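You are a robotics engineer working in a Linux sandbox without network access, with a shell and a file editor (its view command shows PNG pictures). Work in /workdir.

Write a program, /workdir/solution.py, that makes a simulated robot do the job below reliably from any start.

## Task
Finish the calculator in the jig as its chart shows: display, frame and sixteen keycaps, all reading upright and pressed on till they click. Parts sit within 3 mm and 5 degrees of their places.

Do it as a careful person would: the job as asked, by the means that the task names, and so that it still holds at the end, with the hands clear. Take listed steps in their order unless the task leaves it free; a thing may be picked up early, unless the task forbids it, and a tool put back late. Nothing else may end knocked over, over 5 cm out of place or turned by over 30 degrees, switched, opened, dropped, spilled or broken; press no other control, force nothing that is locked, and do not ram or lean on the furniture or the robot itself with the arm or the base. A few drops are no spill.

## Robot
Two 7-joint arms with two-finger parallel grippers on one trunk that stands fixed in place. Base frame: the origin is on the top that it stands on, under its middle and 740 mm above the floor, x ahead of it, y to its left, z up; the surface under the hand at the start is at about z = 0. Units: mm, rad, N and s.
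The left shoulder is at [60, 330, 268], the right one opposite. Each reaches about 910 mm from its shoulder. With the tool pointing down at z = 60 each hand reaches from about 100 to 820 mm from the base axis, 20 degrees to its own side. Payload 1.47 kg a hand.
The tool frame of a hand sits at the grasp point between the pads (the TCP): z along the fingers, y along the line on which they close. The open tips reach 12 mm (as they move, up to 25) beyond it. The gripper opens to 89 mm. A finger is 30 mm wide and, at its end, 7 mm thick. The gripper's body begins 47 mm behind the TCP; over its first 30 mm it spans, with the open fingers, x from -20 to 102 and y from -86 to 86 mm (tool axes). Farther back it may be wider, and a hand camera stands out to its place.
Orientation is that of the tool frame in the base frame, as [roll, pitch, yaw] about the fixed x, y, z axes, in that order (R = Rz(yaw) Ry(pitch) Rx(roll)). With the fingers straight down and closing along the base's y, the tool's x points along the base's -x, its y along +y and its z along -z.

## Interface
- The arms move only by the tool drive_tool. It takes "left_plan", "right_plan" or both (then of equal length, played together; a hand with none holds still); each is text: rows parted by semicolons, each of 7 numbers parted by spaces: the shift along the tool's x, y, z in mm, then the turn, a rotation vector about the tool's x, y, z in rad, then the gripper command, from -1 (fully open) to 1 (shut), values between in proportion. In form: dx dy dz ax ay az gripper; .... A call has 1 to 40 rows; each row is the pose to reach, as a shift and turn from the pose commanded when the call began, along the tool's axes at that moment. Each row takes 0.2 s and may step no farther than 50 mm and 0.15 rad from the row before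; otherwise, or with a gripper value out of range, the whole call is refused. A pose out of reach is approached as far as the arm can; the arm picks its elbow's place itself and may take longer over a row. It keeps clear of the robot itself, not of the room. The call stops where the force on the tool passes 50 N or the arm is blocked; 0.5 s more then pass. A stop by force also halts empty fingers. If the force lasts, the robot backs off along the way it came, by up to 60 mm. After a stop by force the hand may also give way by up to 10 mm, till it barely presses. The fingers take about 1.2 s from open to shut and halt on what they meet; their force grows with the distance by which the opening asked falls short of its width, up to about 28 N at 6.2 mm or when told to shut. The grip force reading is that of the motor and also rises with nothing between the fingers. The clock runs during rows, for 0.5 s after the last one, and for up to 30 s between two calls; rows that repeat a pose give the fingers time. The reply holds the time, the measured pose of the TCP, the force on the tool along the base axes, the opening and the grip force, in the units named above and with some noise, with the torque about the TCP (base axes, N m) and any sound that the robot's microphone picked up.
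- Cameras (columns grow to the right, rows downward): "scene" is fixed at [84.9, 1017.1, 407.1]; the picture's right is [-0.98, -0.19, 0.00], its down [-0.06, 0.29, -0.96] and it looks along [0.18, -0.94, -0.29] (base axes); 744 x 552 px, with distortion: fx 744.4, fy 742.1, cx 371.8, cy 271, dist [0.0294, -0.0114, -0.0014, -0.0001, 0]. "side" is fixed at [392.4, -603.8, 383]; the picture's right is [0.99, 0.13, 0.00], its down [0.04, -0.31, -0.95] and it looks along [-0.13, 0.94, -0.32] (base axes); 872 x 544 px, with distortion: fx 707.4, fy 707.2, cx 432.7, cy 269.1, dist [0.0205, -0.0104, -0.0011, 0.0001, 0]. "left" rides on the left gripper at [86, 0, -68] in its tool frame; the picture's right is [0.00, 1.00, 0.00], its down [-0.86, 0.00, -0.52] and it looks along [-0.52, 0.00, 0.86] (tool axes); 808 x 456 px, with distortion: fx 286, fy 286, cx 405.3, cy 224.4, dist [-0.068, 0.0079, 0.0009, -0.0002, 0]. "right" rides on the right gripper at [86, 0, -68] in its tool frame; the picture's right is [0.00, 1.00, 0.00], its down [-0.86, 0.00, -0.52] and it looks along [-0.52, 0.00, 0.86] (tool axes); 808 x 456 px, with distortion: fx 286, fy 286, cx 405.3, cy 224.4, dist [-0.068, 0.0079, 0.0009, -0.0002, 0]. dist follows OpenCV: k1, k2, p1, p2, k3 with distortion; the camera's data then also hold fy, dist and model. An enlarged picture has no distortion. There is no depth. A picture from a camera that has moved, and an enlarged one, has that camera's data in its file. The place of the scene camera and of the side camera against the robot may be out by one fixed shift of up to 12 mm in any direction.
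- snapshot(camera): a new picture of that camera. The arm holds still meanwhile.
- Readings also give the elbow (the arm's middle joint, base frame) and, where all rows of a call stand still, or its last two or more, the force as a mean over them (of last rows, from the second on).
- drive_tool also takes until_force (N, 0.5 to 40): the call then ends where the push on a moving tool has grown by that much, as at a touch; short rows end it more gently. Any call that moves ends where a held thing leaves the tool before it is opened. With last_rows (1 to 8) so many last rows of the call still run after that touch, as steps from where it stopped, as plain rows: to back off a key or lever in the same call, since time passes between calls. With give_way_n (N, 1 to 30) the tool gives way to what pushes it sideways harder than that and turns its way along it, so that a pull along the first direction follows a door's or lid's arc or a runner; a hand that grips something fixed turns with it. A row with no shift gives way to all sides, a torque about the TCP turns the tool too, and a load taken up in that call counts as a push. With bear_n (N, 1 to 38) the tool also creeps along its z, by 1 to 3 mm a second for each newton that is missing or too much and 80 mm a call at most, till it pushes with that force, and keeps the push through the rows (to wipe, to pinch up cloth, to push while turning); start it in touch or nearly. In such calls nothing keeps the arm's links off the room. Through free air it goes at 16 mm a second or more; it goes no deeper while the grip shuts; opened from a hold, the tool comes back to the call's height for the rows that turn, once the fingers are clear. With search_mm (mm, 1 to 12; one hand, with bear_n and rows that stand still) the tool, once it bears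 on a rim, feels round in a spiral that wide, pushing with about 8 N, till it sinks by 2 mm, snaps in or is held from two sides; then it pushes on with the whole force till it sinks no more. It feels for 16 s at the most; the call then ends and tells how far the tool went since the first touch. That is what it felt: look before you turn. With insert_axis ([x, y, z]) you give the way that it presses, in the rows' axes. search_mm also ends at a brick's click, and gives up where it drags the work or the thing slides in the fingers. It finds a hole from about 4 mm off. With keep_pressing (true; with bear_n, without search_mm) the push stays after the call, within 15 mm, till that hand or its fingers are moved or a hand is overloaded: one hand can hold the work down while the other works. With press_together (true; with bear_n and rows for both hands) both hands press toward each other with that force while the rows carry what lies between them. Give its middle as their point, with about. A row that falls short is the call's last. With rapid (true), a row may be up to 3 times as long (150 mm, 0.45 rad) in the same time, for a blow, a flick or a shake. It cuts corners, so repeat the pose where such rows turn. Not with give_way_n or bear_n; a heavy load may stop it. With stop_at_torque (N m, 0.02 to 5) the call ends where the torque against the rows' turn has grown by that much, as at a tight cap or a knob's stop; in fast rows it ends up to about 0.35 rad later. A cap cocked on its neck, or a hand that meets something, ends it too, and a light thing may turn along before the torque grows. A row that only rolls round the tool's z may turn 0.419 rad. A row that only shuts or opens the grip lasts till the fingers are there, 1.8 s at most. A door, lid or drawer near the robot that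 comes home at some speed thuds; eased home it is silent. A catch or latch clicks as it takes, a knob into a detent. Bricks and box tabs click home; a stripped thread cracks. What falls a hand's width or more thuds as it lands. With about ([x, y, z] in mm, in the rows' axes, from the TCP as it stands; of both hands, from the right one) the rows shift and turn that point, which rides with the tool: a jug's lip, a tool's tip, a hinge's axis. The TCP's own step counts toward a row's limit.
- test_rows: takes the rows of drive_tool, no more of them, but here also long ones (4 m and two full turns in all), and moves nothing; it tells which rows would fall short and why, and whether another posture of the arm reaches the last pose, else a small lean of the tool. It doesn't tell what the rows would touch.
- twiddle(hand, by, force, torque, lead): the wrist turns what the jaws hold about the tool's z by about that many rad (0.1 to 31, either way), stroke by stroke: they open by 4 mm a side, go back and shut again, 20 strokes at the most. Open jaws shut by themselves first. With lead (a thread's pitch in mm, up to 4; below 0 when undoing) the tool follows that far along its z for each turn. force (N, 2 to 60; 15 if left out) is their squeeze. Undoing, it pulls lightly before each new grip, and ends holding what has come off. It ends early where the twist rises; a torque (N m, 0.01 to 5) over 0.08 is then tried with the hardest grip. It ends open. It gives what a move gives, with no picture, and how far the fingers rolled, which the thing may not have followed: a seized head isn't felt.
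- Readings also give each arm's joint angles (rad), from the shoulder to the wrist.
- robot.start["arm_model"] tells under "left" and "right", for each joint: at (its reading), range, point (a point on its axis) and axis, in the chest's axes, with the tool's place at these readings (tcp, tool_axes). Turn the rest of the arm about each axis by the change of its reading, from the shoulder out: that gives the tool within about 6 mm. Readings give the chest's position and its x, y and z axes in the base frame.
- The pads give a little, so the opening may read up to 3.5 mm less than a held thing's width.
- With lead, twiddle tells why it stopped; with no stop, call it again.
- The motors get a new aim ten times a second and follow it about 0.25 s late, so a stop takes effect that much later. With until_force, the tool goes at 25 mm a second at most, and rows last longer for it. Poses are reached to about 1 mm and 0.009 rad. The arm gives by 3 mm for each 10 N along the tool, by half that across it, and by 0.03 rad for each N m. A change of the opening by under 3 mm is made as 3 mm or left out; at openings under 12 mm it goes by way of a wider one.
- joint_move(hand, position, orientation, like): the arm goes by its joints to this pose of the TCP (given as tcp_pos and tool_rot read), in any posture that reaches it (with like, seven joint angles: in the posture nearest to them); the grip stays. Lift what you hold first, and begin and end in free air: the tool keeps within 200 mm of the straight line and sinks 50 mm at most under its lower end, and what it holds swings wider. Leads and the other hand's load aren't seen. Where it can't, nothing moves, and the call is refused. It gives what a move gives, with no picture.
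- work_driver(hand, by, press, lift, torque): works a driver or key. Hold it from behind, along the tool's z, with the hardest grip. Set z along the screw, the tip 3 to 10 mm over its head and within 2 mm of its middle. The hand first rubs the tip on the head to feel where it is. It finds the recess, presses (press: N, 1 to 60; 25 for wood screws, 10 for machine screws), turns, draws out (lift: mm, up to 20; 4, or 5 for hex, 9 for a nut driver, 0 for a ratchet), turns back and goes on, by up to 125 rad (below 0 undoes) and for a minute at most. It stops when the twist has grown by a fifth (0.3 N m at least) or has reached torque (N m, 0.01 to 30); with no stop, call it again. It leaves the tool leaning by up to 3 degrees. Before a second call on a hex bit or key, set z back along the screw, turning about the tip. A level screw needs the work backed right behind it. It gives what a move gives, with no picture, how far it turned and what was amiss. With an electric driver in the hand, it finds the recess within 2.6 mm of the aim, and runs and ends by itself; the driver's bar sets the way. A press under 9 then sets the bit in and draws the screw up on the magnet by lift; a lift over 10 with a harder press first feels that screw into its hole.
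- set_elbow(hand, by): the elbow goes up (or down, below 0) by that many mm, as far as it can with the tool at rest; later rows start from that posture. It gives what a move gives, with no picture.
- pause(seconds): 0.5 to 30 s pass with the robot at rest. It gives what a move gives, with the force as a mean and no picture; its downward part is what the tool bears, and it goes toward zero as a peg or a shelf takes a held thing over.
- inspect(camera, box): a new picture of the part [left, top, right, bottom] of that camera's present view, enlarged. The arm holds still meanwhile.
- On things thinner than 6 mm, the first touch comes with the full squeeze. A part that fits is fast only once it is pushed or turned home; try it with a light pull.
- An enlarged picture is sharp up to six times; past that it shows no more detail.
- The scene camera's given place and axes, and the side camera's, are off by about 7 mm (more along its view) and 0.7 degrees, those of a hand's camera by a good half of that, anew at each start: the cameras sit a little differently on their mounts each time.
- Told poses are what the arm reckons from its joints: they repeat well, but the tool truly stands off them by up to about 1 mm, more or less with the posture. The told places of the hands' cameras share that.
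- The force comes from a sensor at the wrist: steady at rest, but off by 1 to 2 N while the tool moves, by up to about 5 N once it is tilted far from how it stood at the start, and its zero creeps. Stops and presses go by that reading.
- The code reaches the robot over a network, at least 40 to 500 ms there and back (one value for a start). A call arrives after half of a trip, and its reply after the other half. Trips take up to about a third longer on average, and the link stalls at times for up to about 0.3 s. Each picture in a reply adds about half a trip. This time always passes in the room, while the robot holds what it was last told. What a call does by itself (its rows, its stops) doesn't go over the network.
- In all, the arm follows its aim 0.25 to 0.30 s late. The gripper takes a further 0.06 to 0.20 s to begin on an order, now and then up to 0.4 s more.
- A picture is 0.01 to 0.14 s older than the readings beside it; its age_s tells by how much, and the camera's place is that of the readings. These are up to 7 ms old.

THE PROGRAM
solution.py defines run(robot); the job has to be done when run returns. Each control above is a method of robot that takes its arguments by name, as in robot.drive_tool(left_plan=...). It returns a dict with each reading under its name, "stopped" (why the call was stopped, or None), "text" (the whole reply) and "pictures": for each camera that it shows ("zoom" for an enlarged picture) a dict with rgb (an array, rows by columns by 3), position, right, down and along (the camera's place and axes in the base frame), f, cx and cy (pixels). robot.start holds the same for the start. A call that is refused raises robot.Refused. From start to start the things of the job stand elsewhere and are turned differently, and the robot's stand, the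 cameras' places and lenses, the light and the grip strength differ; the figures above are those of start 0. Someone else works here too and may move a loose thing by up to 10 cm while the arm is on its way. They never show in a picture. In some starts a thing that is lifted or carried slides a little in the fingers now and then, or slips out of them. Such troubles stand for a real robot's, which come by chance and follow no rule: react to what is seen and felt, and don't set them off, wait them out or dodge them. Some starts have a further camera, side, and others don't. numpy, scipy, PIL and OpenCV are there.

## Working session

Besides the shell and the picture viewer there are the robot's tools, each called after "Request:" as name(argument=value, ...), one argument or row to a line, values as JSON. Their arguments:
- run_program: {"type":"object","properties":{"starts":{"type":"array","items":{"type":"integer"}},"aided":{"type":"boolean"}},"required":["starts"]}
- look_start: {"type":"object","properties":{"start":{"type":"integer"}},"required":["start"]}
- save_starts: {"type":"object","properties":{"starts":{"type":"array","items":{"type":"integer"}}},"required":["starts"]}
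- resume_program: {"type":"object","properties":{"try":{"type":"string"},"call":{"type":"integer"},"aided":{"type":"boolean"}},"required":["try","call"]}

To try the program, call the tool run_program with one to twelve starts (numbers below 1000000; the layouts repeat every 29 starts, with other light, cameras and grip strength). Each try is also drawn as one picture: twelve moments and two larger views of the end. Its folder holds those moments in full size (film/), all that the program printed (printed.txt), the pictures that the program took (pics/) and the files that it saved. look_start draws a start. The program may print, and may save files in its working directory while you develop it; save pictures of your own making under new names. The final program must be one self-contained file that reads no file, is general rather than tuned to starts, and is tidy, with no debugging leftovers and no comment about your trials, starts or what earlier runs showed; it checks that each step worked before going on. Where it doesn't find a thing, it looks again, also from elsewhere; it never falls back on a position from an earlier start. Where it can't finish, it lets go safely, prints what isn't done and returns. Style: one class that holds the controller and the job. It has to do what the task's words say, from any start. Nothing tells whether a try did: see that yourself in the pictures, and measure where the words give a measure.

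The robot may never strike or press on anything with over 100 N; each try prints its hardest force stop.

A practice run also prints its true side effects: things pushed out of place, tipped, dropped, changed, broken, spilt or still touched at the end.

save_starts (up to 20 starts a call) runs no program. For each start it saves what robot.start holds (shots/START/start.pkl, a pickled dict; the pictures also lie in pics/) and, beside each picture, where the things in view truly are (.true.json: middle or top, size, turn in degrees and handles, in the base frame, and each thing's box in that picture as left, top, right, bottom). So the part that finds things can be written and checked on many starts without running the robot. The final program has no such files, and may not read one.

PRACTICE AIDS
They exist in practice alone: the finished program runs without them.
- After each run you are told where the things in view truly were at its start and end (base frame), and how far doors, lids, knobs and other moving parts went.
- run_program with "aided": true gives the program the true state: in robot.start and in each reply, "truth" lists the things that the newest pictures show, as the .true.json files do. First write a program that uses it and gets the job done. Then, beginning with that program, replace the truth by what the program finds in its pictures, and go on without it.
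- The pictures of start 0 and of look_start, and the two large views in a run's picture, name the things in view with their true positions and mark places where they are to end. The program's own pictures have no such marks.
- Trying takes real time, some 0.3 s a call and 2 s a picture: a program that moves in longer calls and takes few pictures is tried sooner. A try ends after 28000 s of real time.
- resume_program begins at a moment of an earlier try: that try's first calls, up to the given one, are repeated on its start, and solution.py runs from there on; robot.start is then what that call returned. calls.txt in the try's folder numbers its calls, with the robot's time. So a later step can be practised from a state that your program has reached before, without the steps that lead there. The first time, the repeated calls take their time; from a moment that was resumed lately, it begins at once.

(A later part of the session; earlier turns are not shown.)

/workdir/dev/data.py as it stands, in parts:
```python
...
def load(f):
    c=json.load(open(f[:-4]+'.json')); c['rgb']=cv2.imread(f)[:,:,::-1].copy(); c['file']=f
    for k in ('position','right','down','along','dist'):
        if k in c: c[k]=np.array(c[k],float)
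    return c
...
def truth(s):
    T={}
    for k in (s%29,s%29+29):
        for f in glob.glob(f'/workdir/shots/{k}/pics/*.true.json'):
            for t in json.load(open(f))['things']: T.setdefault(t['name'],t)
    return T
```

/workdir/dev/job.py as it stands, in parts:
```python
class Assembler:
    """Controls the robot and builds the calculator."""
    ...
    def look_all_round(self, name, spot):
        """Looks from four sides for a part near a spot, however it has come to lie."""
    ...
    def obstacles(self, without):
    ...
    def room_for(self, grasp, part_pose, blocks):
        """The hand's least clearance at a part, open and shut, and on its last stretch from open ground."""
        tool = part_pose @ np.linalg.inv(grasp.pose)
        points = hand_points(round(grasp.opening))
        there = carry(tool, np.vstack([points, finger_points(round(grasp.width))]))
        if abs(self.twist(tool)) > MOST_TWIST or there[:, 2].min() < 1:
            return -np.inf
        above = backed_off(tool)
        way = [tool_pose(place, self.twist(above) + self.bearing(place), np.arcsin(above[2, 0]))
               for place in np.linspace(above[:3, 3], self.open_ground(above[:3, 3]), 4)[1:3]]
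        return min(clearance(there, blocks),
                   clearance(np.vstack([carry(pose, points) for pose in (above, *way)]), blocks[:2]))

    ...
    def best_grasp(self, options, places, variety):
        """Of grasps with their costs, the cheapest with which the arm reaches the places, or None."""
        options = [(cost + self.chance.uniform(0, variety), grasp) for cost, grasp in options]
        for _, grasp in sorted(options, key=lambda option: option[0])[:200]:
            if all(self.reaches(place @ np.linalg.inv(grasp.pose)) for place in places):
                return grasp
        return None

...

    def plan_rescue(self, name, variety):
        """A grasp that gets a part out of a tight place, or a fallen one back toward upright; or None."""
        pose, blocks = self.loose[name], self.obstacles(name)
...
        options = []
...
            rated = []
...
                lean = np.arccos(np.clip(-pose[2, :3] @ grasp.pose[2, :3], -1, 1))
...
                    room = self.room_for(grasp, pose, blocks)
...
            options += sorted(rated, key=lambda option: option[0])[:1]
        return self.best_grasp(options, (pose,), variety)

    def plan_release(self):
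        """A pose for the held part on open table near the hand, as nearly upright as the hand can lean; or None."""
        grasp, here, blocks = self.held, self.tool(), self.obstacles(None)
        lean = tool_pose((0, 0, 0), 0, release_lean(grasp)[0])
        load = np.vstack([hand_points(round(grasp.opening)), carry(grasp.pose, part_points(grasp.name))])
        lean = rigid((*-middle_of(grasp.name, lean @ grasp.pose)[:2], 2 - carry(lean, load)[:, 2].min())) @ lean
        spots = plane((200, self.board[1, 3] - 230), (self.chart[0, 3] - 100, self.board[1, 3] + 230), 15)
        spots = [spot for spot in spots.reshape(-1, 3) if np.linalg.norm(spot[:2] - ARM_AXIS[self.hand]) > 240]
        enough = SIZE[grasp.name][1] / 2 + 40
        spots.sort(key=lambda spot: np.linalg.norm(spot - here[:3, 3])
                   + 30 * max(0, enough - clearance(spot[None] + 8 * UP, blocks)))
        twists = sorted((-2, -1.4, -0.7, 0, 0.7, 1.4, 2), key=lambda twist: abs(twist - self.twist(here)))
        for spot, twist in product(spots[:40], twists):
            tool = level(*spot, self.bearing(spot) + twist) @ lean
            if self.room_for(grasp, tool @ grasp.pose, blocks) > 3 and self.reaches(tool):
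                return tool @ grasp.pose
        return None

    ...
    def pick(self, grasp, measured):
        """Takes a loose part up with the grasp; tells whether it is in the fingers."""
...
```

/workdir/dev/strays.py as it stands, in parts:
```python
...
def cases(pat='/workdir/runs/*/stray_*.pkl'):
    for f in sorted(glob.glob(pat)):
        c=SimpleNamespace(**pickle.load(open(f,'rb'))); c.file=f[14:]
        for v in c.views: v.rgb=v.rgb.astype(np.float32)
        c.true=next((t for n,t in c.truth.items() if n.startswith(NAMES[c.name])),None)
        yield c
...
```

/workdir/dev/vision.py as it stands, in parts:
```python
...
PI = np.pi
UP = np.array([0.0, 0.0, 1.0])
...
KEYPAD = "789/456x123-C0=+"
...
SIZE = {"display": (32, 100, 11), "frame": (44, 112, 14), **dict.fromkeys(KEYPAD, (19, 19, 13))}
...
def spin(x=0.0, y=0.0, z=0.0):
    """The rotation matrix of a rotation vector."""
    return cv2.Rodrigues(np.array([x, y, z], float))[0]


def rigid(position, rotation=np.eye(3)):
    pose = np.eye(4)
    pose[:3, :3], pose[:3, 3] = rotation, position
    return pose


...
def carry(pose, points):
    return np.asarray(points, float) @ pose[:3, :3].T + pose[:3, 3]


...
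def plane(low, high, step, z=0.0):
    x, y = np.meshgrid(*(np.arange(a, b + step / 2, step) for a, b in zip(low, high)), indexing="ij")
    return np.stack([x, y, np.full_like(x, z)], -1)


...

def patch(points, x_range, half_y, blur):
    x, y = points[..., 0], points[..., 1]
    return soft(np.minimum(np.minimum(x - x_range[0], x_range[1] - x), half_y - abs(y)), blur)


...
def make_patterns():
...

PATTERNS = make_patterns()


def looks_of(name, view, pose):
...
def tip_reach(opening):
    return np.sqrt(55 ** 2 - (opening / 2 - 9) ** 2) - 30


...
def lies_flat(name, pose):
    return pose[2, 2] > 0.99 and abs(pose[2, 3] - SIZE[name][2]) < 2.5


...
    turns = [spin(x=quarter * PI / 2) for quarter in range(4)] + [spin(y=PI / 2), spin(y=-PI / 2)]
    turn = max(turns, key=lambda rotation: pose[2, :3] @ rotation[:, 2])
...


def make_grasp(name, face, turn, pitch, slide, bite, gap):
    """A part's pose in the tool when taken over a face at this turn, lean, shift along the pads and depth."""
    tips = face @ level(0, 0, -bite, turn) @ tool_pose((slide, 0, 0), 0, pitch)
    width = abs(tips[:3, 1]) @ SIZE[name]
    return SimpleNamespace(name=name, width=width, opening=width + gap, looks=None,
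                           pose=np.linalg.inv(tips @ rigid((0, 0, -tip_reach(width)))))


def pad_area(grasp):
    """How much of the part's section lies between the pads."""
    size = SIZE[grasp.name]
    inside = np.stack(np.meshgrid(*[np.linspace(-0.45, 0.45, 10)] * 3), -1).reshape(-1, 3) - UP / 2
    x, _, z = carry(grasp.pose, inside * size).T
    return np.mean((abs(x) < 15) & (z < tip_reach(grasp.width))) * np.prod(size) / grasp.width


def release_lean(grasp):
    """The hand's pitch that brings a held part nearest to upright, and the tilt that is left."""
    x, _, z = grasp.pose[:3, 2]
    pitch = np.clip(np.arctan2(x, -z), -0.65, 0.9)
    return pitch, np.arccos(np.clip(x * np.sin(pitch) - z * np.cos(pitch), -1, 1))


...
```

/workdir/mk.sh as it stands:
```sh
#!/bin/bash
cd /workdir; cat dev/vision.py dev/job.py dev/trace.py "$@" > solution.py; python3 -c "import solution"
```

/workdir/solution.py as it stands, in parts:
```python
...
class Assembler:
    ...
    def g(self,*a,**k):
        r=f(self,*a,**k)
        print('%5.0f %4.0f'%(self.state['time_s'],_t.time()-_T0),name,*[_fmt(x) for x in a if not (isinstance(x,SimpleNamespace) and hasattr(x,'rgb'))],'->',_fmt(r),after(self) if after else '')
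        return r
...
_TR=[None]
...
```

```bash
cd /workdir && python3 - <<'P'
s=open('dev/vision.py').read()
i=s.index('def upper_face'); k=s.index('def make_grasp')
s=s[:i]+'''def upper_face(name, pose, eased):
    """In a part's own axes, the pose of its face that looks most nearly up, with a share of its tilt taken off."""
    turns = [spin(x=quarter * PI / 2) for quarter in range(4)] + [spin(y=PI / 2), spin(y=-PI / 2)]
    turn = max(turns, key=lambda rotation: pose[2, :3] @ rotation[:, 2])
    turn, height = spin(*eased * np.cross(turn[:, 2], pose[2, :3])) @ turn, abs(turn[:, 2]) @ SIZE[name]
    return rigid((turn[:, 2] * height - UP * SIZE[name][2]) / 2, turn)


'''+s[k:]
open('dev/vision.py','w').write(s)
j=open('dev/job.py').read()
i=j.index('    def plan_rescue'); k=j.index('    def plan_release')
j=j[:i]+'''    def plan_rescue(self, name, variety):
        """A grasp that gets a part out of a tight place, or a fallen one back toward upright; or None."""
        pose, blocks = self.loose[name], self.obstacles(name)
        flat, key = lies_flat(name, pose), name in KEYPAD
        faces = [upper_face(name, pose, eased) for eased in ((0,) if flat else (0, 0.5))]
        slides, gaps = ((0, -6, 6, -10, 10), (7,)) if key else ((0, -15, 15, -30, 30), (11, 6))
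        options = []
        for face, turn, pitch in product(faces, np.arange(0, 2 * PI, PI / 12 if key and flat else PI / 2),
                                         (0, -0.2, 0.2, -0.35, 0.35, -0.5, 0.5, -0.65, 0.65)):
            rated = []
            for slide, bite, gap in product(slides, (7.5, 4.5, 2), gaps):
                grasp = make_grasp(name, face, turn, pitch, slide, bite, gap)
                lean = np.arccos(np.clip(-pose[2, :3] @ grasp.pose[2, :3], -1, 1))
                skew, area = np.arccos(min(abs(grasp.pose[1, :3]).max(), 1)), pad_area(grasp)
                if grasp.opening < 70 and lean < 0.8 and area > 30:
                    room = self.room_for(grasp, pose, blocks)
                    cost = (10 * lean + 0.4 * abs(slide) + 14 * skew - 0.4 * gap + max(0, 100 - area) / 8
                            + 16 * max(0, release_lean(grasp)[1] - 0.3) + max(0, 4 - room) + 8 * max(0, 1.5 - room))
                    if room > (1 if flat else -2.5):
                        rated.append((cost, grasp))
            options += sorted(rated, key=lambda option: option[0])[:1]
        return self.best_grasp(options, (pose,), variety)

'''+j[k:]
j=j.replace("there[:, 2].min() < 1.5","there[:, 2].min() < 1")
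open('dev/job.py','w').write(j)
P
./mk.sh && cat > dev/t_rescue.py <<'P'
import sys,time,pickle,os; sys.path.insert(0,'/workdir'); sys.path.insert(0,'/workdir/dev')
import solution as S, numpy as np
from strays import cases
class R: start={'left_tcp_pos':[300,300,150],'left_tool_rot':[3.141,0,0],'left_joint angles':[0]*7,'time_s':0}
cache=pickle.load(open('/tmp/found.pkl','rb')) if os.path.exists('/tmp/found.pkl') else {}
for c in cases(sys.argv[1]):
    if c.true is None or len(c.views)<4: continue
    a=S.Assembler(R()); a.board=c.board; a.chart=c.chart; a.loose=dict(c.loose); a.seated=list(c.seated); a.loose.pop(c.name,None)
    it=iter(c.views); a.travel=lambda g:True; a.close_view=lambda *x:next(it); a.reaches=lambda t:True
    S._TR[0]=list(c.truth.values())
    if c.file not in cache: a.look_all_round(c.name,c.spot); cache[c.file]=a.loose; pickle.dump(cache,open('/tmp/found.pkl','wb'))
    a.loose=cache[c.file]
    if c.name in a.loose and not S.lies_flat(c.name,a.loose[c.name]):
        t=time.time(); g=a.plan_rescue(c.name,0)
        if g:
            tool=a.loose[c.name]@np.linalg.inv(g.pose)
            print('    room %.1f area %.0f gap %.0f lean %.2f roll %.2f release %s t %.1f'%(a.room_for(g,a.loose[c.name],a.obstacles(c.name)),S.pad_area(g),g.opening-g.width,np.arcsin(tool[2,0]),np.arcsin(tool[2,1]),np.round(S.release_lean(g),2),time.time()-t))
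P
timeout 500 python3 dev/t_rescue.py '/workdir/runs/017_start[67]/stray_*.pkl' | grep -v -E 'box|all_round'
```

```text
    0   21 plan_rescue frame 0 -> G(frame w44.0 [ 0.    0.   15.94] r0.00/0.0) 
    room 6.1 area 157 gap 11 lean 0.07 roll -0.21 release [0. 0.] t 5.9
    0   34 plan_rescue display 0 -> G(display w33.8 [15.01 -1.38 22.61] r0.00/-0.0) 
    room -0.6 area 63 gap 11 lean -0.00 roll 0.28 release [0.   0.25] t 2.5
    0   55 plan_rescue frame 0 -> G(frame w44.0 [15.    0.   21.44] r0.00/0.0) 
    room -1.2 area 47 gap 11 lean -0.01 roll 0.18 release [0. 0.] t 6.4
    0   76 plan_rescue display 0 -> G(display w32.0 [ 0.    0.   22.55] r0.00/0.0) 
    room 2.1 area 66 gap 11 lean -0.20 roll 0.12 release [0. 0.] t 6.2
```

```bash
cd /workdir && python3 - <<'P'
s=open('dev/vision.py').read()
i=s.index('def pad_area'); k=s.index('def release_lean')
s=s[:i]+'''def pad_area(grasp):
    """How much of the part's sides the pads cover: the lesser of the two areas."""
    size, axis = SIZE[grasp.name], abs(grasp.pose[1, :3]).argmax()
    sides = np.roll(SIDES, axis + 1, -1) - UP / 2
    x, _, z = np.moveaxis(carry(grasp.pose, sides * size), -1, 0)
    return ((abs(x) < 15) & (z < tip_reach(grasp.width))).mean((1, 2)).min() * np.prod(size) / size[axis]


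'''+s[k:]
s=s.replace('''def patch(points''','''def patch(points''')
s=s.replace("PATTERNS = make_patterns()\n","PATTERNS = make_patterns()\nSIDES = np.array([plane((-0.48, -0.48), (0.48, 0.48), 0.04, side) for side in (-0.5, 0.5)])\n")
open('dev/vision.py','w').write(s)
P
./mk.sh; timeout 500 python3 dev/t_rescue.py '/workdir/runs/017_start[67]/stray_*.pkl' | grep -v -E 'box|all_round'
```

```text
    0    7 plan_rescue frame 0 -> G(frame w44.0 [ 0.    0.   15.94] r0.00/0.0) 
    room 6.1 area 228 gap 11 lean 0.07 roll -0.21 release [0. 0.] t 6.9
    0    9 plan_rescue display 0 -> None 
    0   15 plan_rescue frame 0 -> G(frame w44.0 [-0.   -0.   21.44] r-0.00/-0.0) 
    room -1.7 area 70 gap 11 lean 0.01 roll -0.18 release [-0.  0.] t 5.7
    0   20 plan_rescue display 0 -> G(display w32.0 [ 0.    0.   22.55] r0.00/0.0) 
    room 2.1 area 62 gap 11 lean -0.20 roll 0.12 release [0. 0.] t 5.5
```

Request:
run_program(
  starts=[0,4,16,19],
  aided=true,
)

```text
start 0: the program ran to its end; ended at 595 s after 445 calls; force stops 0; side effects: none; picture: runs/018_start0/film.png
truly, at the start (base frame, mm): display module middle [477.0, 355.0, 6.0], turned 62.0 degrees; display frame middle [477.0, -14.0, 7.0], turned -87.0 degrees; seven keycap middle [138.0, 227.0, 7.0], turned 8.0 degrees; eight keycap middle [138.0, 79.0, 7.0], turned 131.0 degrees; nine keycap middle [205.0, 371.0, 7.0], turned -93.0 degrees; divide keycap middle [189.0, 203.0, 7.0], turned -43.0 degrees; four keycap middle [136.0, 267.0, 7.0], turned -174.0 degrees; five keycap middle [403.0, 302.0, 7.0], turned -178.0 degrees; six keycap middle [290.0, 355.0, 7.0], turned 154.0 degrees; times keycap middle [505.0, 181.0, 7.0], turned 163.0 degrees; one keycap middle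 [243.0, 16.0, 7.0], turned -77.0 degrees; two keycap middle [313.0, 285.0, 7.0], turned -30.0 degrees; three keycap middle [187.0, 287.0, 7.0], turned -32.0 degrees; minus keycap middle [337.0, 39.0, 7.0], turned 155.0 degrees; clear keycap middle [301.0, -43.0, 7.0], turned 42.0 degrees; zero keycap middle [334.0, 325.0, 7.0], turned -80.0 degrees
truly, at the end (base frame, mm): display module middle [408.0, 170.0, 27.0], turned -90.0 degrees; display frame middle [408.0, 170.0, 28.0], turned -90.0 degrees; seven keycap middle [352.0, 212.0, 32.0], turned -90.0 degrees; eight keycap middle [352.0, 184.0, 32.0], turned -90.0 degrees; nine keycap middle [352.0, 156.0, 32.0], turned -91.0 degrees; divide keycap middle [352.0, 128.0, 32.0], turned -90.0 degrees; four keycap middle [323.0, 212.0, 32.0], turned -90.0 degrees; five keycap middle [323.0, 184.0, 32.0], turned -90.0 degrees; six keycap middle [323.0, 156.0, 32.0], turned -90.0 degrees; times keycap middle [323.0, 128.0, 32.0], turned -90.0 degrees; one keycap middle [294.0, 212.0, 32.0], turned -90.0 degrees; two keycap middle [294.0, 184.0, 32.0], turned -90.0 degrees; three keycap middle [294.0, 156.0, 32.0], turned -89.0 degrees; minus keycap middle [294.0, 128.0, 32.0], turned -90.0 degrees; clear keycap middle [265.0, 212.0, 32.0], turned -90.0 degrees; zero keycap middle [265.0, 184.0, 32.0], turned -90.0 degrees

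start 4: the program ran to its end; ended at 611 s after 410 calls; force stops 0; side effects: none; picture: runs/018_start4/film.png
truly, at the start (base frame, mm): display module middle [437.0, 221.0, 6.0], turned 97.0 degrees; display frame middle [395.0, -48.0, 7.0], turned -102.0 degrees; seven keycap middle [375.0, 315.0, 7.0], turned -32.0 degrees; eight keycap middle [217.0, -47.0, 7.0], turned -103.0 degrees; nine keycap middle [260.0, -110.0, 7.0], turned 117.0 degrees; divide keycap middle [438.0, 71.0, 7.0], turned 154.0 degrees; four keycap middle [87.0, 12.0, 7.0], turned -152.0 degrees; five keycap middle [306.0, 295.0, 7.0], turned -16.0 degrees; six keycap middle [245.0, 245.0, 7.0], turned -20.0 degrees; times keycap middle [138.0, -71.0, 7.0], turned -177.0 degrees; one keycap middle [239.0, 298.0, 7.0], turned -115.0 degrees; two keycap middle [209.0, 1.0, 7.0], turned -172.0 degrees; three keycap middle [85.0, 177.0, 7.0], turned 7.0 degrees; minus keycap middle [54.0, 136.0, 7.0], turned 94.0 degrees; clear keycap middle [150.0, 2.0, 7.0], turned 70.0 degrees; zero keycap middle [145.0, 191.0, 7.0], turned -165.0 degrees
truly, at the end (base frame, mm): display module middle [358.0, 120.0, 27.0], turned -90.0 degrees; display frame middle [358.0, 120.0, 28.0], turned 90.0 degrees; seven keycap middle [302.0, 162.0, 32.0], turned -90.0 degrees; eight keycap middle [302.0, 134.0, 32.0], turned -90.0 degrees; nine keycap middle [302.0, 106.0, 32.0], turned -90.0 degrees; divide keycap middle [302.0, 78.0, 32.0], turned -89.0 degrees; four keycap middle [273.0, 162.0, 32.0], turned -90.0 degrees; five keycap middle [273.0, 134.0, 32.0], turned -90.0 degrees; six keycap middle [273.0, 106.0, 32.0], turned -90.0 degrees; times keycap middle [273.0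, 78.0, 32.0], turned -90.0 degrees; one keycap middle [244.0, 162.0, 32.0], turned -90.0 degrees; two keycap middle [244.0, 134.0, 32.0], turned -90.0 degrees; three keycap middle [244.0, 106.0, 32.0], turned -90.0 degrees; minus keycap middle [244.0, 78.0, 32.0], turned -90.0 degrees; clear keycap middle [215.0, 162.0, 32.0], turned -90.0 degrees; zero keycap middle [215.0, 134.0, 32.0], turned -90.0 degrees

start 16: the program ran to its end; ended at 649 s after 450 calls; force stops 0; side effects: none; picture: runs/018_start16/film.png
truly, at the start (base frame, mm): display module middle [349.0, 473.0, 6.0], turned 10.0 degrees; display frame middle [374.0, 6.0, 7.0], turned -106.0 degrees; seven keycap middle [270.0, 358.0, 7.0], turned -90.0 degrees; eight keycap middle [444.0, 281.0, 7.0], turned -97.0 degrees; nine keycap middle [446.0, 122.0, 7.0], turned 140.0 degrees; divide keycap middle [305.0, 421.0, 7.0], turned 114.0 degrees; four keycap middle [184.0, 96.0, 7.0], turned 114.0 degrees; five keycap middle [168.0, 442.0, 7.0], turned -140.0 degrees; six keycap middle [123.0, 114.0, 7.0], turned -63.0 degrees; times keycap middle [242.0, 107.0, 7.0], turned 83.0 degrees; one keycap middle [108.0, 414.0, 7.0], turned -115.0 degrees; two keycap middle [331.0, 341.0, 7.0], turned -109.0 degrees; three keycap middle [389.0, 413.0, 7.0], turned -93.0 degrees; minus keycap middle [88.0, 259.0, 7.0], turned 10.0 degrees; clear keycap middle [67.0, 217.0, 7.0], turned -143.0 degrees; zero keycap middle [164.0, 322.0, 7.0], turned 32.0 degrees
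truly, at the end (base frame, mm): display module middle [358.0, 221.0, 27.0], turned -90.0 degrees; display frame middle [358.0, 221.0, 28.0], turned -90.0 degrees; seven keycap middle [302.0, 263.0, 32.0], turned -90.0 degrees; eight keycap middle [302.0, 235.0, 32.0], turned -90.0 degrees; nine keycap middle [302.0, 207.0, 32.0], turned -90.0 degrees; divide keycap middle [302.0, 179.0, 32.0], turned -90.0 degrees; four keycap middle [273.0, 263.0, 32.0], turned -90.0 degrees; five keycap middle [273.0, 235.0, 32.0], turned -90.0 degrees; six keycap middle [273.0, 207.0, 32.0], turned -90.0 degrees; times keycap middle [273.0, 179.0, 32.0], turned -90.0 degrees; one keycap middle [244.0, 263.0, 32.0], turned -90.0 degrees; two keycap middle [244.0, 235.0, 32.0], turned -90.0 degrees; three keycap middle [244.0, 207.0, 32.0], turned -90.0 degrees; minus keycap middle [244.0, 179.0, 32.0], turned -90.0 degrees; clear keycap middle [215.0, 263.0, 32.0], turned -90.0 degrees; zero keycap middle [215.0, 235.0, 32.0], turned -90.0 degrees

start 19: the program ran to its end; ended at 1286 s after 702 calls; force stops 0; side effects: none; picture: runs/018_start19/film.png
truly, at the start (base frame, mm): display module middle [137.0, 169.0, 6.0], turned -52.0 degrees; display frame middle [297.0, -66.0, 7.0], turned 174.0 degrees; seven keycap middle [285.0, 367.0, 7.0], turned -5.0 degrees; eight keycap middle [107.0, 12.0, 7.0], turned 39.0 degrees; nine keycap middle [247.0, 313.0, 7.0], turned -153.0 degrees; divide keycap middle [434.0, 318.0, 7.0], turned 53.0 degrees; four keycap middle [196.0, 29.0, 7.0], turned -94.0 degrees; five keycap middle [364.0, 290.0, 7.0], turned -86.0 degrees; six keycap middle [407.0, 397.0, 7.0], turned -160.0 degrees; times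 keycap middle [485.0, 26.0, 7.0], turned -125.0 degrees; one keycap middle [335.0, 40.0, 7.0], turned 44.0 degrees; two keycap middle [156.0, 320.0, 7.0], turned 25.0 degrees; three keycap middle [215.0, 388.0, 7.0], turned -70.0 degrees; minus keycap middle [484.0, 135.0, 7.0], turned -140.0 degrees; clear keycap middle [66.0, -63.0, 7.0], turned -157.0 degrees; zero keycap middle [451.0, 385.0, 7.0], turned -157.0 degrees
truly, at the end (base frame, mm): display module middle [408.0, 170.0, 27.0], turned -90.0 degrees; display frame middle [408.0, 170.0, 28.0], turned 90.0 degrees; seven keycap middle [352.0, 212.0, 32.0], turned -90.0 degrees; eight keycap middle [352.0, 184.0, 32.0], turned -90.0 degrees; nine keycap middle [352.0, 156.0, 32.0], turned -90.0 degrees; divide keycap middle [352.0, 128.0, 32.0], turned -90.0 degrees; four keycap middle [323.0, 212.0, 32.0], turned -90.0 degrees; five keycap middle [323.0, 184.0, 32.0], turned -90.0 degrees; six keycap middle [323.0, 156.0, 32.0], turned -90.0 degrees; times keycap middle [323.0, 128.0, 32.0], turned -90.0 degrees; one keycap middle [294.0, 212.0, 32.0], turned -90.0 degrees; two keycap middle [294.0, 184.0, 32.0], turned -90.0 degrees; three keycap middle [294.0, 156.0, 32.0], turned -90.0 degrees; minus keycap middle [294.0, 128.0, 32.0], turned -90.0 degrees; clear keycap middle [265.0, 212.0, 32.0], turned -90.0 degrees; zero keycap middle [265.0, 184.0, 32.0], turned -90.0 degrees
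```

```bash
cd /workdir && cat > ev.sh <<'E'
#!/bin/bash
# ev.sh start... : only the unusual events
for s in "$@"; do d=$(ls -d /workdir/runs/*_start$s | tail -1); echo "== $d"
python3 - $d/log.txt <<'P'
import sys,re
L=[l.rstrip() for l in open(sys.argv[1]) if '..drive' not in l and '..test' not in l]
blk=[];n=0
def show(x): print(re.sub(r'array|np.float64|stopped in |\(left hand\)|-> None(?= \()|G(?=\()| true \[[^\]]*\] err','',re.sub(r'\s+',' ',x))[:150])
chk={}
for l in L:
    if 'check' in l:
        w=l.split(); chk[w[2]]=(float(w[3]),l); continue
    blk.append(l)
    if ' survey -1' in l and n==0:
        n=1; [show(x) for x in blk[2:-1]]; blk=[]
    elif ' install ' in l:
        t='\n'.join(blk); odd=re.search('False|STOPPED|rescue|None$|round|survey|set_aside|search|on_top',t,re.M) and not ('frame' in l and t.count('False')==1 and len(blk)<12 and 'STOPPED' not in t)
        if odd: [show(x) for x in blk if not re.search(r'plan_direct.*G\(.*r-?0.00|pick.*-> True|press_home -> True|grip True|look_at_held -> True|plan_release -> <|take_aim -> <.*p-?0.0|set_aside',x)]
        blk=[]
if chk: print('worst check',min(chk.values())[1])
for x in blk: show(x)
P
done
E
./ev.sh 0 4 16 19
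```

```text
== /workdir/runs/018_start0
 95 103 bear_down 12 -0.2  (([409.4, 169.1, 54.7]), False)
 100 109 bear_down 12 -0.3  (([408.8, 170.6, 48.9]), True)
 103 110 install display -> True
 166 STOPPED <[345.3 180.6 80.8] h1.50 p-0.01> row 23 : the held thing left the tool; the commanded pose is now the measured one
 166 163 press_home -> False
 box 8 0.73 [337.1 154.6 31. ]
 179 179 all_round 8 [338. 174. 80.] -> (([337.1, 154.6, 31. ]), 'tilt 90') true [337.0, 155.0, 31.0] tilt 90
 186 186 plan_rescue 8 0 -> (8 w19.0 [ 6.77 -0. 25.67] r0.98/0.0)
 207 STOPPED <[406.7 50.7 28.1] h-1.41 p0.90> row 5 : the force on the tool changed by as much as was asked; the commanded pose now li
 228 214 all_round 8 [407. 51. 28.] -> (([410. , 29.9, 6.5]), 'tilt 0') true [410.0, 31.0, 7.0] tilt 0
 250 230 bear_down 12 0.1  (([351.7, 182.3, 55.9]), True)
 252 232 install 8 -> True
 297 272 plan_direct 4 0 -> None
 297 286 plan_rescue 4 0 -> (4 w19.0 [-1.54 -0. 20.77] r-0.34/0.0)
 329 STOPPED <[342.4 400.4 34.1] h-0.44 p-0.35> row 5 : the force on the tool changed by as much as was asked; the commanded pose now li
 349 318 bear_down 12 0.0  (([323.5, 212.1, 56. ]), False)
 351 320 bear_down 28 0.0  (([323.8, 212. , 56. ]), False)
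 354 321 install 4 -> True
worst check    check 1.6 display 0.89 [ 0.4  -0.4   0.01]
Not fitted: []
== /workdir/runs/018_start4
 103 108 bear_down 12 -0.3  (([357.9, 119. , 51. ]), False)
 105 110 bear_down 28 -0.3  (([357.9, 119.2, 49.9]), True)
 108 112 install display -> True
 239 209 plan_direct 4 0 -> None
 239 221 plan_rescue 4 0 -> (4 w23.3 [-1.54 0. 20.71] r-0.34/-14.1)
 266 STOPPED <[208.2 -77.9 31.9] h0.16 p-0.35> row 5 : the force on the tool changed by as much as was asked; the commanded pose now li
 278 240 pick (4 w19.0 [-0. -0. 17.5] r-0.00/-0.0) True -> False
 302 258 bear_down 12 0.6  (([273.4, 162.2, 55.5]), True)
 305 260 install 4 -> True
 537 439 plan_direct = 0 -> None
 537 448 plan_rescue = 0 -> (= w19.0 [-10. 0. 17.5] r0.00/0.0)
 558 STOPPED <[383.4 274.2 30.4] h1.20 p0.00> row 6 : the force on the tool changed by as much as was asked; the commanded pose now li
 577 473 bear_down 12 0.2  (([215.5, 105.3, 55.6]), True)
 580 475 install = -> True
worst check    check 1.6 display 0.88 [ 0.14 -0.66  0.  ]
Not fitted: []
== /workdir/runs/018_start16
 98 107 pick (frame w44.0 [ 0. 0. 15.94] r0.00/0.0) True -> False
 114 126 all_round frame [375. 7. 14.] -> (([435.1, 18. , 7. ]), 'tilt 0') true [435.0, 17.0, 7.0] tilt 0
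 143 146 bear_down 12 -0.4  (([357.9, 221.1, 52.2]), False)
 145 149 bear_down 28 -0.4  (([358.1, 220.7, 50.8]), True)
 148 150 install frame -> True
 330 294 plan_direct 1 0 -> None
 330 309 plan_rescue 1 0 -> (1 w19.0 [-1.54 0. 20.77] r-0.34/0.0)
 360 STOPPED <[282.6 443.7 31.5] h0.47 p-0.35> row 6 : the force on the tool changed by as much as was asked; the commanded pose now li
 378 336 bear_down 12 -0.2  (([244.1, 261.9, 55.9]), True)
 380 337 install 1 -> True
 418 370 plan_direct - 0 -> None
 418 385 plan_rescue - 0 -> (- w19.0 [-1.21 0. 23.41] r-0.61/0.0)
 454 STOPPED <[207.3 67.3 30.7] h-1.06 p-0.65> row 6 : the force on the tool changed by as much as was asked; the commanded pose now li
 482 418 bear_down 12 -0.3  (([244.3, 178.5, 55.9]), True)
 484 420 install - -> True
 484 424 plan_direct C 0 -> None
 484 437 plan_rescue C 0 -> (C w19.0 [-1.54 -0. 20.77] r-0.34/0.0)
 516 STOPPED <[208.1 77.6 31.4] h-0.36 p-0.34> row 6 : the force on the tool changed by as much as was asked; the commanded pose now li
 536 463 bear_down 12 -0.3  (([215.1, 263. , 56.6]), True)
 539 464 install C -> True
 541 466 plan_direct 0 0 -> None
 541 481 plan_rescue 0 0 -> (0 w19.0 [-1.54 -0. 20.77] r-0.34/-0.0)
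 572 STOPPED <[311.2 372.1 31.6] h0.84 p-0.35> row 6 : the force on the tool changed by as much as was asked; the commanded pose now li
 595 513 bear_down 12 -0.9  (([215.4, 233.6, 55.2]), True)
 597 514 install 0 -> True
worst check    check 1.6 frame 0.87 [ 0.35 -0.06  0.  ]
Not fitted: []
== /workdir/runs/018_start19
 109 STOPPED <[219.6 161.1 79.6] h-0.69 p-0.00> row 4 : the held thing left the tool; the commanded pose is now the measured one
 109 104 press_home -> False
 128 124 all_round display [200. 162. 80.] -> (([184.8, 166.2, 5.5]), 'tilt 0') true [184.0, 166.0, 6.0] tilt 0
 155 135 pick (display w32.0 [-0. -0. 17.05] r-0.00/-0.0) True -> False
 175 153 all_round display [185. 166. 11.] -> (([184. , 166.9, 5.5]), 'tilt 0') true [184.0, 166.0, 6.0] tilt 0
 209 175 bear_down 12 -0.1  (([408.7, 169.1, 49.8]), True)
 212 176 install display -> True
 492 370 plan_direct 2 0 -> None
 492 390 plan_rescue 2 0 -> (2 w19.0 [-2.16 -0. 21.05] r-0.48/-0.0)
 526 398 pick (2 w19.0 [-2.16 -0. 21.05] r-0.48/-0.0) False -> False
 547 414 all_round 2 [156. 322. 13.] -> (([155.1, 321.7, 6.5]), 'tilt 0') true [156.0, 320.0, 7.0] tilt 0
 547 415 plan_direct 2 0 -> None
 547 437 plan_rescue 2 0 -> (2 w23.3 [ 3.11 0. 18.11] r-0.48/-13.2)
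 586 445 pick (2 w23.3 [ 3.11 0. 18.11] r-0.48/-13.2) False -> False
 608 460 all_round 2 [155. 322. 13.] -> (([155.3, 321.3, 6.5]), 'tilt 0') true [156.0, 320.0, 7.0] tilt 0
 613 463 plan_direct 2 0 -> None
 613 486 plan_rescue 2 0 -> (2 w23.3 [ 3.11 0. 18.11] r-0.48/-13.2)
 648 495 pick (2 w23.3 [ 3.11 0. 18.11] r-0.48/-13.2) False -> False
 669 509 all_round 2 [155. 321. 13.] -> (([155. , 321.8, 6.5]), 'tilt 0') true [156.0, 320.0, 7.0] tilt 0
 669 511 plan_direct 2 0 -> None
 669 531 plan_rescue 2 0 -> (2 w23.3 [ 3.11 0. 18.11] r-0.48/-13.2)
 706 541 pick (2 w23.3 [ 3.11 0. 18.11] r-0.48/-13.2) False -> False
 728 556 all_round 2 [155. 322. 13.] -> (([155. , 321.5, 6.5]), 'tilt 0') true [156.0, 320.0, 7.0] tilt 0
 733 558 plan_direct 2 3 -> None
 733 576 plan_rescue 2 3 -> (2 w23.3 [ 3.11 0. 18.11] r-0.48/-13.2)
 765 584 pick (2 w23.3 [ 3.11 0. 18.11] r-0.48/-13.2) False -> False
 787 598 all_round 2 [155. 322. 13.] -> (([154.6, 321.8, 6.5]), 'tilt 0') true [156.0, 320.0, 7.0] tilt 0
 787 600 plan_direct 2 6 -> None
 787 619 plan_rescue 2 6 -> (2 w23.3 [ 3.11 0. 18.11] r-0.48/-13.2)
 822 626 pick (2 w23.3 [ 3.11 0. 18.11] r-0.48/-13.2) False -> False
 844 638 all_round 2 [155. 322. 13.] -> (([154.8, 321.7, 6.5]), 'tilt 0') true [156.0, 320.0, 7.0] tilt 0
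 844 640 plan_direct 2 9 -> None
 844 652 plan_rescue 2 9 -> (2 w23.3 [ 3.11 0. 18.11] r-0.48/-13.2)
 875 659 pick (2 w23.3 [ 3.11 0. 18.11] r-0.48/-13.2) False -> False
 897 672 all_round 2 [155. 322. 13.] -> (([155. , 321.5, 6.5]), 'tilt 0') true [156.0, 320.0, 7.0] tilt 0
 901 674 plan_direct 2 12 -> None
 901 689 plan_rescue 2 12 -> (2 w26.0 [ 4.09 -0. 18.57] r-0.34/-28.5)
 931 696 pick (2 w26.0 [ 4.09 -0. 18.57] r-0.34/-28.5) False -> False
 953 710 all_round 2 [155. 321. 13.] -> (([154.8, 321. , 6.5]), 'tilt 0') true [156.0, 320.0, 7.0] tilt 0
 958 712 plan_direct 2 15 -> None
 958 727 plan_rescue 2 15 -> (2 w26.0 [ 3.11 -0. 18.03] r-0.48/-26.9)
 993 STOPPED <[324.4 314.4 56. ] h-0.06 p-0.51> row 17 : the held thing left the tool; the commanded pose is now the measured one
 1018 752 all_round 2 [324. 315. 71.] -> (([329.5, 329.2, 6.5]), 'tilt 0') true [330.0, 329.0, 7.0] tilt 0
 1045 768 bear_down 12 0.6  (([294.3, 184.4, 55.9]), True)
 1048 769 install 2 -> True
 1068 780 pick (3 w19.0 [-5. -0. 17.5] r0.00/0.0) True -> False
 1089 793 all_round 3 [214. 389. 13.] -> (([215.1, 388.3, 6.5]), 'tilt 0') true [215.0, 388.0, 7.0] tilt 0
 1093 800 plan_direct 3 0 -> (3 w19.0 [-1.01 0. 20. ] r-0.20/-0.0)
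 1121 814 take_aim -> <[294.9 151. 57.5] h-1.57 p-0.20>
 1126 817 bear_down 12 0.8  (([294.6, 150.8, 58.4]), False)
 1129 820 bear_down 28 0.8  (([294.7, 151.1, 57.3]), True)
 1132 821 install 3 -> True
 1211 874 bear_down 12 1.0  (([266. , 183.8, 56.1]), False)
 1214 876 bear_down 28 1.0  (([265.5, 183.4, 55.3]), True)
 1217 878 install 0 -> True
 1240 894 bear_down 12 1.0  (([265.4, 156.1, 55.7]), False)
 1243 897 bear_down 28 1.0  (([265.4, 156.2, 55.2]), True)
 1247 899 install = -> True
worst check    check 1.6 frame 0.88 [ 0.58 -0.2   0.  ]
Not fitted: []
```

```bash
cd /workdir && awk '$1>=128 && $1<=156' runs/018_start19/log.txt | cut -c1-200; echo; awk '$1>=492 && $1<=527' runs/018_start19/log.txt | cut -c1-220; echo; awk '$1>=1048 && $1<=1068' runs/018_start19/log.txt | cut -c1-200; echo; awk '$1>=345 && $1<=354' runs/018_start0/log.txt | sed 's/.insert_axis.*}//' | cut -c1-220; grep -E ' (15[3-5]|52[3-6]|58[3-6]|106[6-8])\.[0-9] s' runs/018_start19/calls.txt
```

```text
  128      ..drive 15  <[203.6 157.6 149.7] h3.01 p-0.00> F [0.3, -0.1, 0.3] w 88.8 q [ 2.2 -1.7 -1.   2.8 -1.1  1.9 -1.4] elb 254.1 
  128  124 all_round display [200. 162.  80.] -> (array([184.8, 166.2,   5.5]), 'tilt 0') true [184.0, 166.0, 6.0] tilt 0
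  137  127 plan_direct display 0 -> G(display w32.0 [-0.   -0.   17.05] r-0.00/-0.0) 
  144      ..drive 23  <[185.1 165.9  62.2] h-0.99 p0.00> F [0.6, 0.2, 0.4] w 43.2 q [ 0.8 -0.7  0.2  3.1  0.2  0.7 -0.2] elb 527.1 
  146      ..drive 1  <[184.2 167.4  42.5] h-0.99 p-0.00> F [0.4, 0.0, 0.7] w 43.2 q [ 0.7 -0.6  0.4  3.2  0.4  0.6 -0.3] elb 539.1 
  148      ..drive 3 {'until_force': 6} <[183.8 167.1  39.4] h-0.99 p0.00> F [0.4, 0.0, 0.7] w 43.2 q [ 0.7 -0.6  0.4  3.2  0.4  0.6 -0.3] elb 540.9 
  151      ..drive 5  <[183.8 167.1  39.4] h-0.99 p0.00> F [0.1, -0.1, 0.4] w 0.0 q [ 0.7 -0.6  0.4  3.2  0.4  0.6 -0.3] elb 540.9 
  154      ..drive 5  <[183.8 167.1  39.4] h-0.99 p0.00> F [0.2, -0.1, 0.2] w 42.8 q [ 0.7 -0.6  0.4  3.2  0.4  0.6 -0.3] elb 540.9 
  155      ..drive 3  <[183.7 167.4  69.1] h-0.99 p0.00> F [0.5, 0.0, 0.3] w 42.8 q [ 0.7 -0.8  0.4  3.1  0.4  0.8 -0.3] elb 513.9 
  155  135 pick G(display w32.0 [-0.   -0.   17.05] r-0.00/-0.0) True -> False 

  492      ..drive 3  <[294.9 213.1  84.3] h-3.13 p-0.01> F [0.5, 0.1, 0.1] w 22.0 q [ 0.6 -0.5 -0.2  3.  -0.2  0.7 -2.6] elb 551.0 
  492  369 press_home -> True 
  492  369 install 1 -> True 
  492  370 plan_direct 2 0 -> None 
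  492  390 plan_rescue 2 0 -> G(2 w19.0 [-2.16 -0.   21.05] r-0.48/-0.0) 
  513      ..drive 23  <[288.3 300.7  80.8] h-0.68 p0.00> F [0.1, 0.0, 0.2] w 26.0 q [ 0.  -0.6  0.1  3.1  0.1  0.7 -0.6] elb 536.0 
  517      ..drive 18  <[183.2 333.9  65.1] h0.44 p-0.50> F [0.2, 0.0, -0.1] w 26.0 q [-0.4 -0.5  0.2  3.   0.2  1.1  0.1] elb 550.0 
  519      ..drive 1  <[175.8 330.6  49.9] h0.43 p-0.50> F [0.1, 0.0, 0.5] w 26.0 q [-0.4 -0.5  0.2  3.1  0.2  1.1  0.1] elb 553.0 
  520      ..drive 5 {'until_force': 6} <[174.2 331.2  48.9] h0.43 p-0.50> F [-0.1, 0.0, 0.3] w 26.0 q [-0.4 -0.5  0.2  3.1  0.2  1.1  0.1] elb 553.0 
  522      ..drive 3  <[174.3 331.2  49. ] h0.43 p-0.50> F [-0.1, 0.0, 0.3] w 0.0 q [-0.4 -0.5  0.2  3.1  0.2  1.1  0.1] elb 553.0 
  525      ..drive 3  <[174.3 331.2  48.9] h0.43 p-0.50> F [-0.1, 0.0, 0.2] w 26.0 q [-0.4 -0.5  0.2  3.1  0.2  1.1  0.1] elb 553.0 
  526      ..drive 3  <[189.8 337.5  79. ] h0.43 p-0.50> F [0.1, 0.1, -0.1] w 26.0 q [-0.4 -0.5  0.2  3.   0.2  1.2  0.1] elb 547.2 
  526  398 pick G(2 w19.0 [-2.16 -0.   21.05] r-0.48/-0.0) False -> False 

 1048      ..drive 3  <[293.7 184.4  85.1] h-1.56 p-0.00> F [0.2, 0.4, 0.6] w 22.0 q [ 0.7 -0.4 -0.2  2.9 -0.1  0.7 -0.9] elb 557.0 
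 1048  769 press_home -> True 
 1048  769 install 2 -> True 
 1048  774 plan_direct 3 0 -> G(3 w19.0 [-5.  -0.  17.5] r0.00/0.0) 
 1058      ..drive 20  <[219.7 391.   66.3] h0.37 p-0.00> F [0.0, 0.4, 0.6] w 30.0 q [ 0.3 -1.5 -1.2  3.2 -1.2  1.5  0.7] elb 307.1 
 1060      ..drive 1  <[220.2 390.2  44.5] h0.36 p-0.00> F [0.1, 0.4, 0.5] w 30.0 q [ 0.4 -2.  -1.6  3.2 -1.5  2.   0.8] elb 142.9 
 1062      ..drive 3 {'until_force': 6} <[220.9 391.   40. ] h0.36 p-0.00> F [0.0, 0.7, 0.9] w 30.0 q [ 0.4 -2.  -1.6  3.2 -1.6  2.   0.8] elb 150.0 
 1064      ..drive 4  <[221.  390.9  40.1] h0.36 p-0.00> F [0.0, 0.4, 0.9] w 0.0 q [ 0.4 -2.  -1.6  3.2 -1.6  2.   0.8] elb 150.0 
 1066      ..drive 4  <[221.  390.9  40. ] h0.36 p-0.00> F [0.1, 0.7, 0.9] w 30.0 q [ 0.4 -2.  -1.6  3.2 -1.6  2.   0.8] elb 150.0 
 1068      ..drive 3  <[221.  390.5  70.1] h0.36 p-0.00> F [0.1, 0.6, 0.3] w 30.0 q [ 0.5 -1.9 -1.3  3.1 -1.3  2.   0.9] elb 173.1 
 1068  780 pick G(3 w19.0 [-5.  -0.  17.5] r0.00/0.0) True -> False 

  346      ..drive 9  <[322.3 212.2  83.1] h1.56 p0.00> F [0.3, 0.6, -0.1] w 18.7 q [ 0.8 -0.4 -0.4  2.9 -0.2  0.6  2.2] elb 558.0 
  346  314 look_at_held -> True G(4 w19.0 [-0.37  0.37 17.37] r-0.00/-0.4) 0.801 true [ 0.7 -0.3 24.1] err [-1.1  0.7 -0.2] tilt 0
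  346  314 take_aim -> <[322.8 212.5  55.4] h1.56 p-0.00> 
  347      ..drive 2  <[323.1 212.5  64.6] h1.57 p-0.00> F [0.7, 0.3, 0.0] w 18.7 q [ 0.8 -0.3 -0.4  2.9 -0.2  0.6  2.1] elb 562.0 
  348      ..drive 3 {'bear_n': 12,  <[323.6 211.9  55.7] h1.57 p-0.01> F [-6.3, 2.2, 16.7] w 18.7 q [ 0.8 -0.3 -0.4  2.9 -0.2  0.5  2.1] elb 563.1 
  349      ..drive 1  <[323.5 212.1  56. ] h1.56 p-0.01> F [0.9, -0.6, 2.9] w 18.7 q [ 0.8 -0.3 -0.4  2.9 -0.2  0.5  2.1] elb 563.2 
  349  318 bear_down 12 0.0 -> None (array([323.5, 212.1,  56. ]), False)
  350      ..drive 3 {'bear_n': 28,  <[323.6 211.9  55.5] h1.57 p-0.01> F [-12.2, 3.7, 29.4] w 18.7 q [ 0.8 -0.3 -0.4  2.9 -0.2  0.5  2.1] elb 563.0 
  351      ..drive 1  <[323.8 212.   56. ] h1.56 p-0.01> F [0.5, -0.8, 4.5] w 18.7 q [ 0.8 -0.3 -0.4  2.9 -0.2  0.5  2.1] elb 562.9 
  351  320 bear_down 28 0.0 -> None (array([323.8, 212. ,  56. ]), False)
  352      ..drive 2  <[323.6 212.2  56. ] h1.56 p-0.01> F [0.1, -0.1, 0.0] w 22.1 q [ 0.8 -0.3 -0.4  2.9 -0.2  0.5  2.1] elb 562.9 ['heard: snap']
  354      ..drive 3  <[322.4 213.1  84.2] h1.57 p-0.00> F [0.2, 0.1, -0.3] w 22.1 q [ 0.8 -0.4 -0.4  2.9 -0.2  0.7  2.1] elb 557.9 
  354  321 press_home -> True 
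  354  321 install 4 -> True 
  354  322 plan_direct 5 0 -> G(5 w19.0 [ 0.   0.  17.5] r0.00/0.0) 
70 153.6 s drive_tool
71 155.1 s drive_tool
284 524.7 s drive_tool
285 526.3 s drive_tool
315 584.4 s drive_tool
316 586.0 s drive_tool
571 1066.3 s drive_tool
572 1067.9 s drive_tool
```

```bash
cd /workdir && python3 - <<'P'
import pickle,numpy as np
st=pickle.load(open('shots/19/start.pkl','rb')); m=st['arm_model']['left']
print(type(m))
if isinstance(m,dict):
    for k,v in m.items():
        if isinstance(v,list) and isinstance(v[0],dict):
            for x in v: print(x)
        else: print(k,v)
print(st['left_tcp_pos'],st['left_tool_rot'],st['chest position'])
P
grep -h '\.\.test' runs/018_start*/log.txt | sed -E 's/[-0-9.]+/N/g; s/ +/ /g' | sort | uniq -c | sort -rn | head -8; grep -h '\.\.test' runs/018_start16/log.txt | head -8 | cut -c1-330
```

```text
<class 'dict'>
at [-0.82345, -0.55013, 0.36233, 2.2801, 0.18692, 1.38544, 2.5953]
range [[-3.05433, 3.05433], [-2.02458, 2.05949], [-3.05433, 3.05433], [-0.05236, 3.15905], [-3.05433, 3.05433], [-1.65806, 3.10669], [-3.05433, 3.05433]]
point [[60.0, 330.0, 0.0], [60.0, 330.0, 0.0], [-44.1, 217.6, 249.8], [-2.0, 235.7, 275.5], [305.2, 405.3, 287.2], [305.2, 405.3, 287.2], [370.0, 445.0, 190.2]]
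axis [[0.0, 0.0, -1.0], [-0.7335, 0.6797, 0.0], [0.3554, 0.3835, -0.8524], [-0.4804, 0.8572, 0.1853], [-0.8399, -0.5105, 0.1842], [-0.519, 0.8548, 0.0027], [0.0014, -0.0023, 1.0]]
slides [False, False, False, False, False, False, False]
tcp [369.8, 445.4, 40.4]
tool_axes [[-1.0, 0.0006, 0.0014], [0.0006, 1.0, 0.0023], [-0.0014, 0.0023, -1.0]]
[369.7, 445.4, 308.4] [3.14, -0.002, 3.142] [0.0, 0.0, 268.0]
     34  Ntest <[N N N] hN pN> left hand would fall short: row N, N (row N: the arm would meet the robot's body; short by N mm and N rad; no clear posture reaches the last pose from here)
     25  Ntest <[N N N] hN pN> left hand would fall short: row N (row N: joint N, N at its end (N is at the shoulder); short by N mm and N rad; another posture of the arm reaches the last pose)
     22  Ntest <[N N N] hN pN> left hand would fall short: row N (row N: the arm would meet the robot's body; short by N mm and N rad; no clear posture reaches the last pose from here; it does with the tool turned by [N, N, N] rad about the base axes)
     18  Ntest <[N N N] hN pN> left hand would fall short: row N, N (row N: the arm would meet the robot's body; short by N mm and N rad; no clear posture reaches the last pose from here; it does with the tool turned by [N, N, N] rad about the base axes)
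     18  Ntest <[N N N] hN pN> left hand would fall short: row N, N (row N: joint N, N at its end (N is at the shoulder); short by N mm and N rad; another posture of the arm reaches the last pose)
     14  Ntest <[N N N ] hN pN> left hand would fall short: row N, N (row N: the arm would meet the robot's body; short by N mm and N rad; no clear posture reaches the last pose from here)
      9  Ntest <[N N N] hN pN> left hand would fall short: row N, N (row N: joint N, N at its end (N is at the shoulder); short by N mm and N rad; no clear posture reaches the last pose from here; it does with the tool turned by [N, N, N] rad about the base axes)
      8  Ntest <[N N N ] hN pN> left hand would fall short: row N (row N: the arm would meet the robot's body; short by N mm and N rad; no clear posture reaches the last pose from here)
           ..test <[167.1 442.3  30.5] h0.70 p0.00> left hand would fall short: row 11, 12 (row 11: joint 2, 4 at its end (1 is at the shoulder); short by 6.0 mm and 0.0 rad; another posture of the arm reaches the last pose)
           ..test <[167.1 442.3  30.5] h2.28 p0.00> left hand would fall short: row 10, 11 (row 10: joint 2, 4 at its end (1 is at the shoulder); short by 6.0 mm and 0.0 rad; another posture of the arm reaches the last pose)
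           ..test <[167.1 442.3  30.5] h-0.87 p0.00> left hand would fall short: row 24, 25 (row 24: joint 2, 4 at its end (1 is at the shoulder); short by 7.0 mm and 0.0 rad; another posture of the arm reaches the last pose)
           ..test <[170.9 445.6  30.5] h0.70 p0.00> left hand would fall short: row 11 (row 11: joint 2, 4 at its end (1 is at the shoulder); short by 36.0 mm and 0.0 rad; another posture of the arm reaches the last pose)
           ..test <[163.3 439.1  30.5] h0.70 p0.00> left hand would fall short: row 11, 12 (row 11: joint 2, 4 at its end (1 is at the shoulder); short by 11.0 mm and 0.0 rad; another posture of the arm reaches the last pose)
           ..test <[163.8 446.1  30.5] h2.28 p0.00> left hand would fall short: row 10, 11 (row 10: joint 2, 4 at its end (1 is at the shoulder); short by 5.0 mm and 0.0 rad; another posture of the arm reaches the last pose)
           ..test <[170.3 438.5  30.5] h2.28 p0.00> left hand would fall short: row 9, 10 (row 9: joint 2, 4 at its end (1 is at the shoulder); short by 7.0 mm and 0.0 rad; another posture of the arm reaches the last pose)
           ..test <[170.3 438.5  30.5] h-0.87 p0.00> left hand would fall short: row 24, 25 (row 24: joint 2, 4 at its end (1 is at the shoulder); short by 7.0 mm and 0.0 rad; another posture of the arm reaches the last pose)
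```

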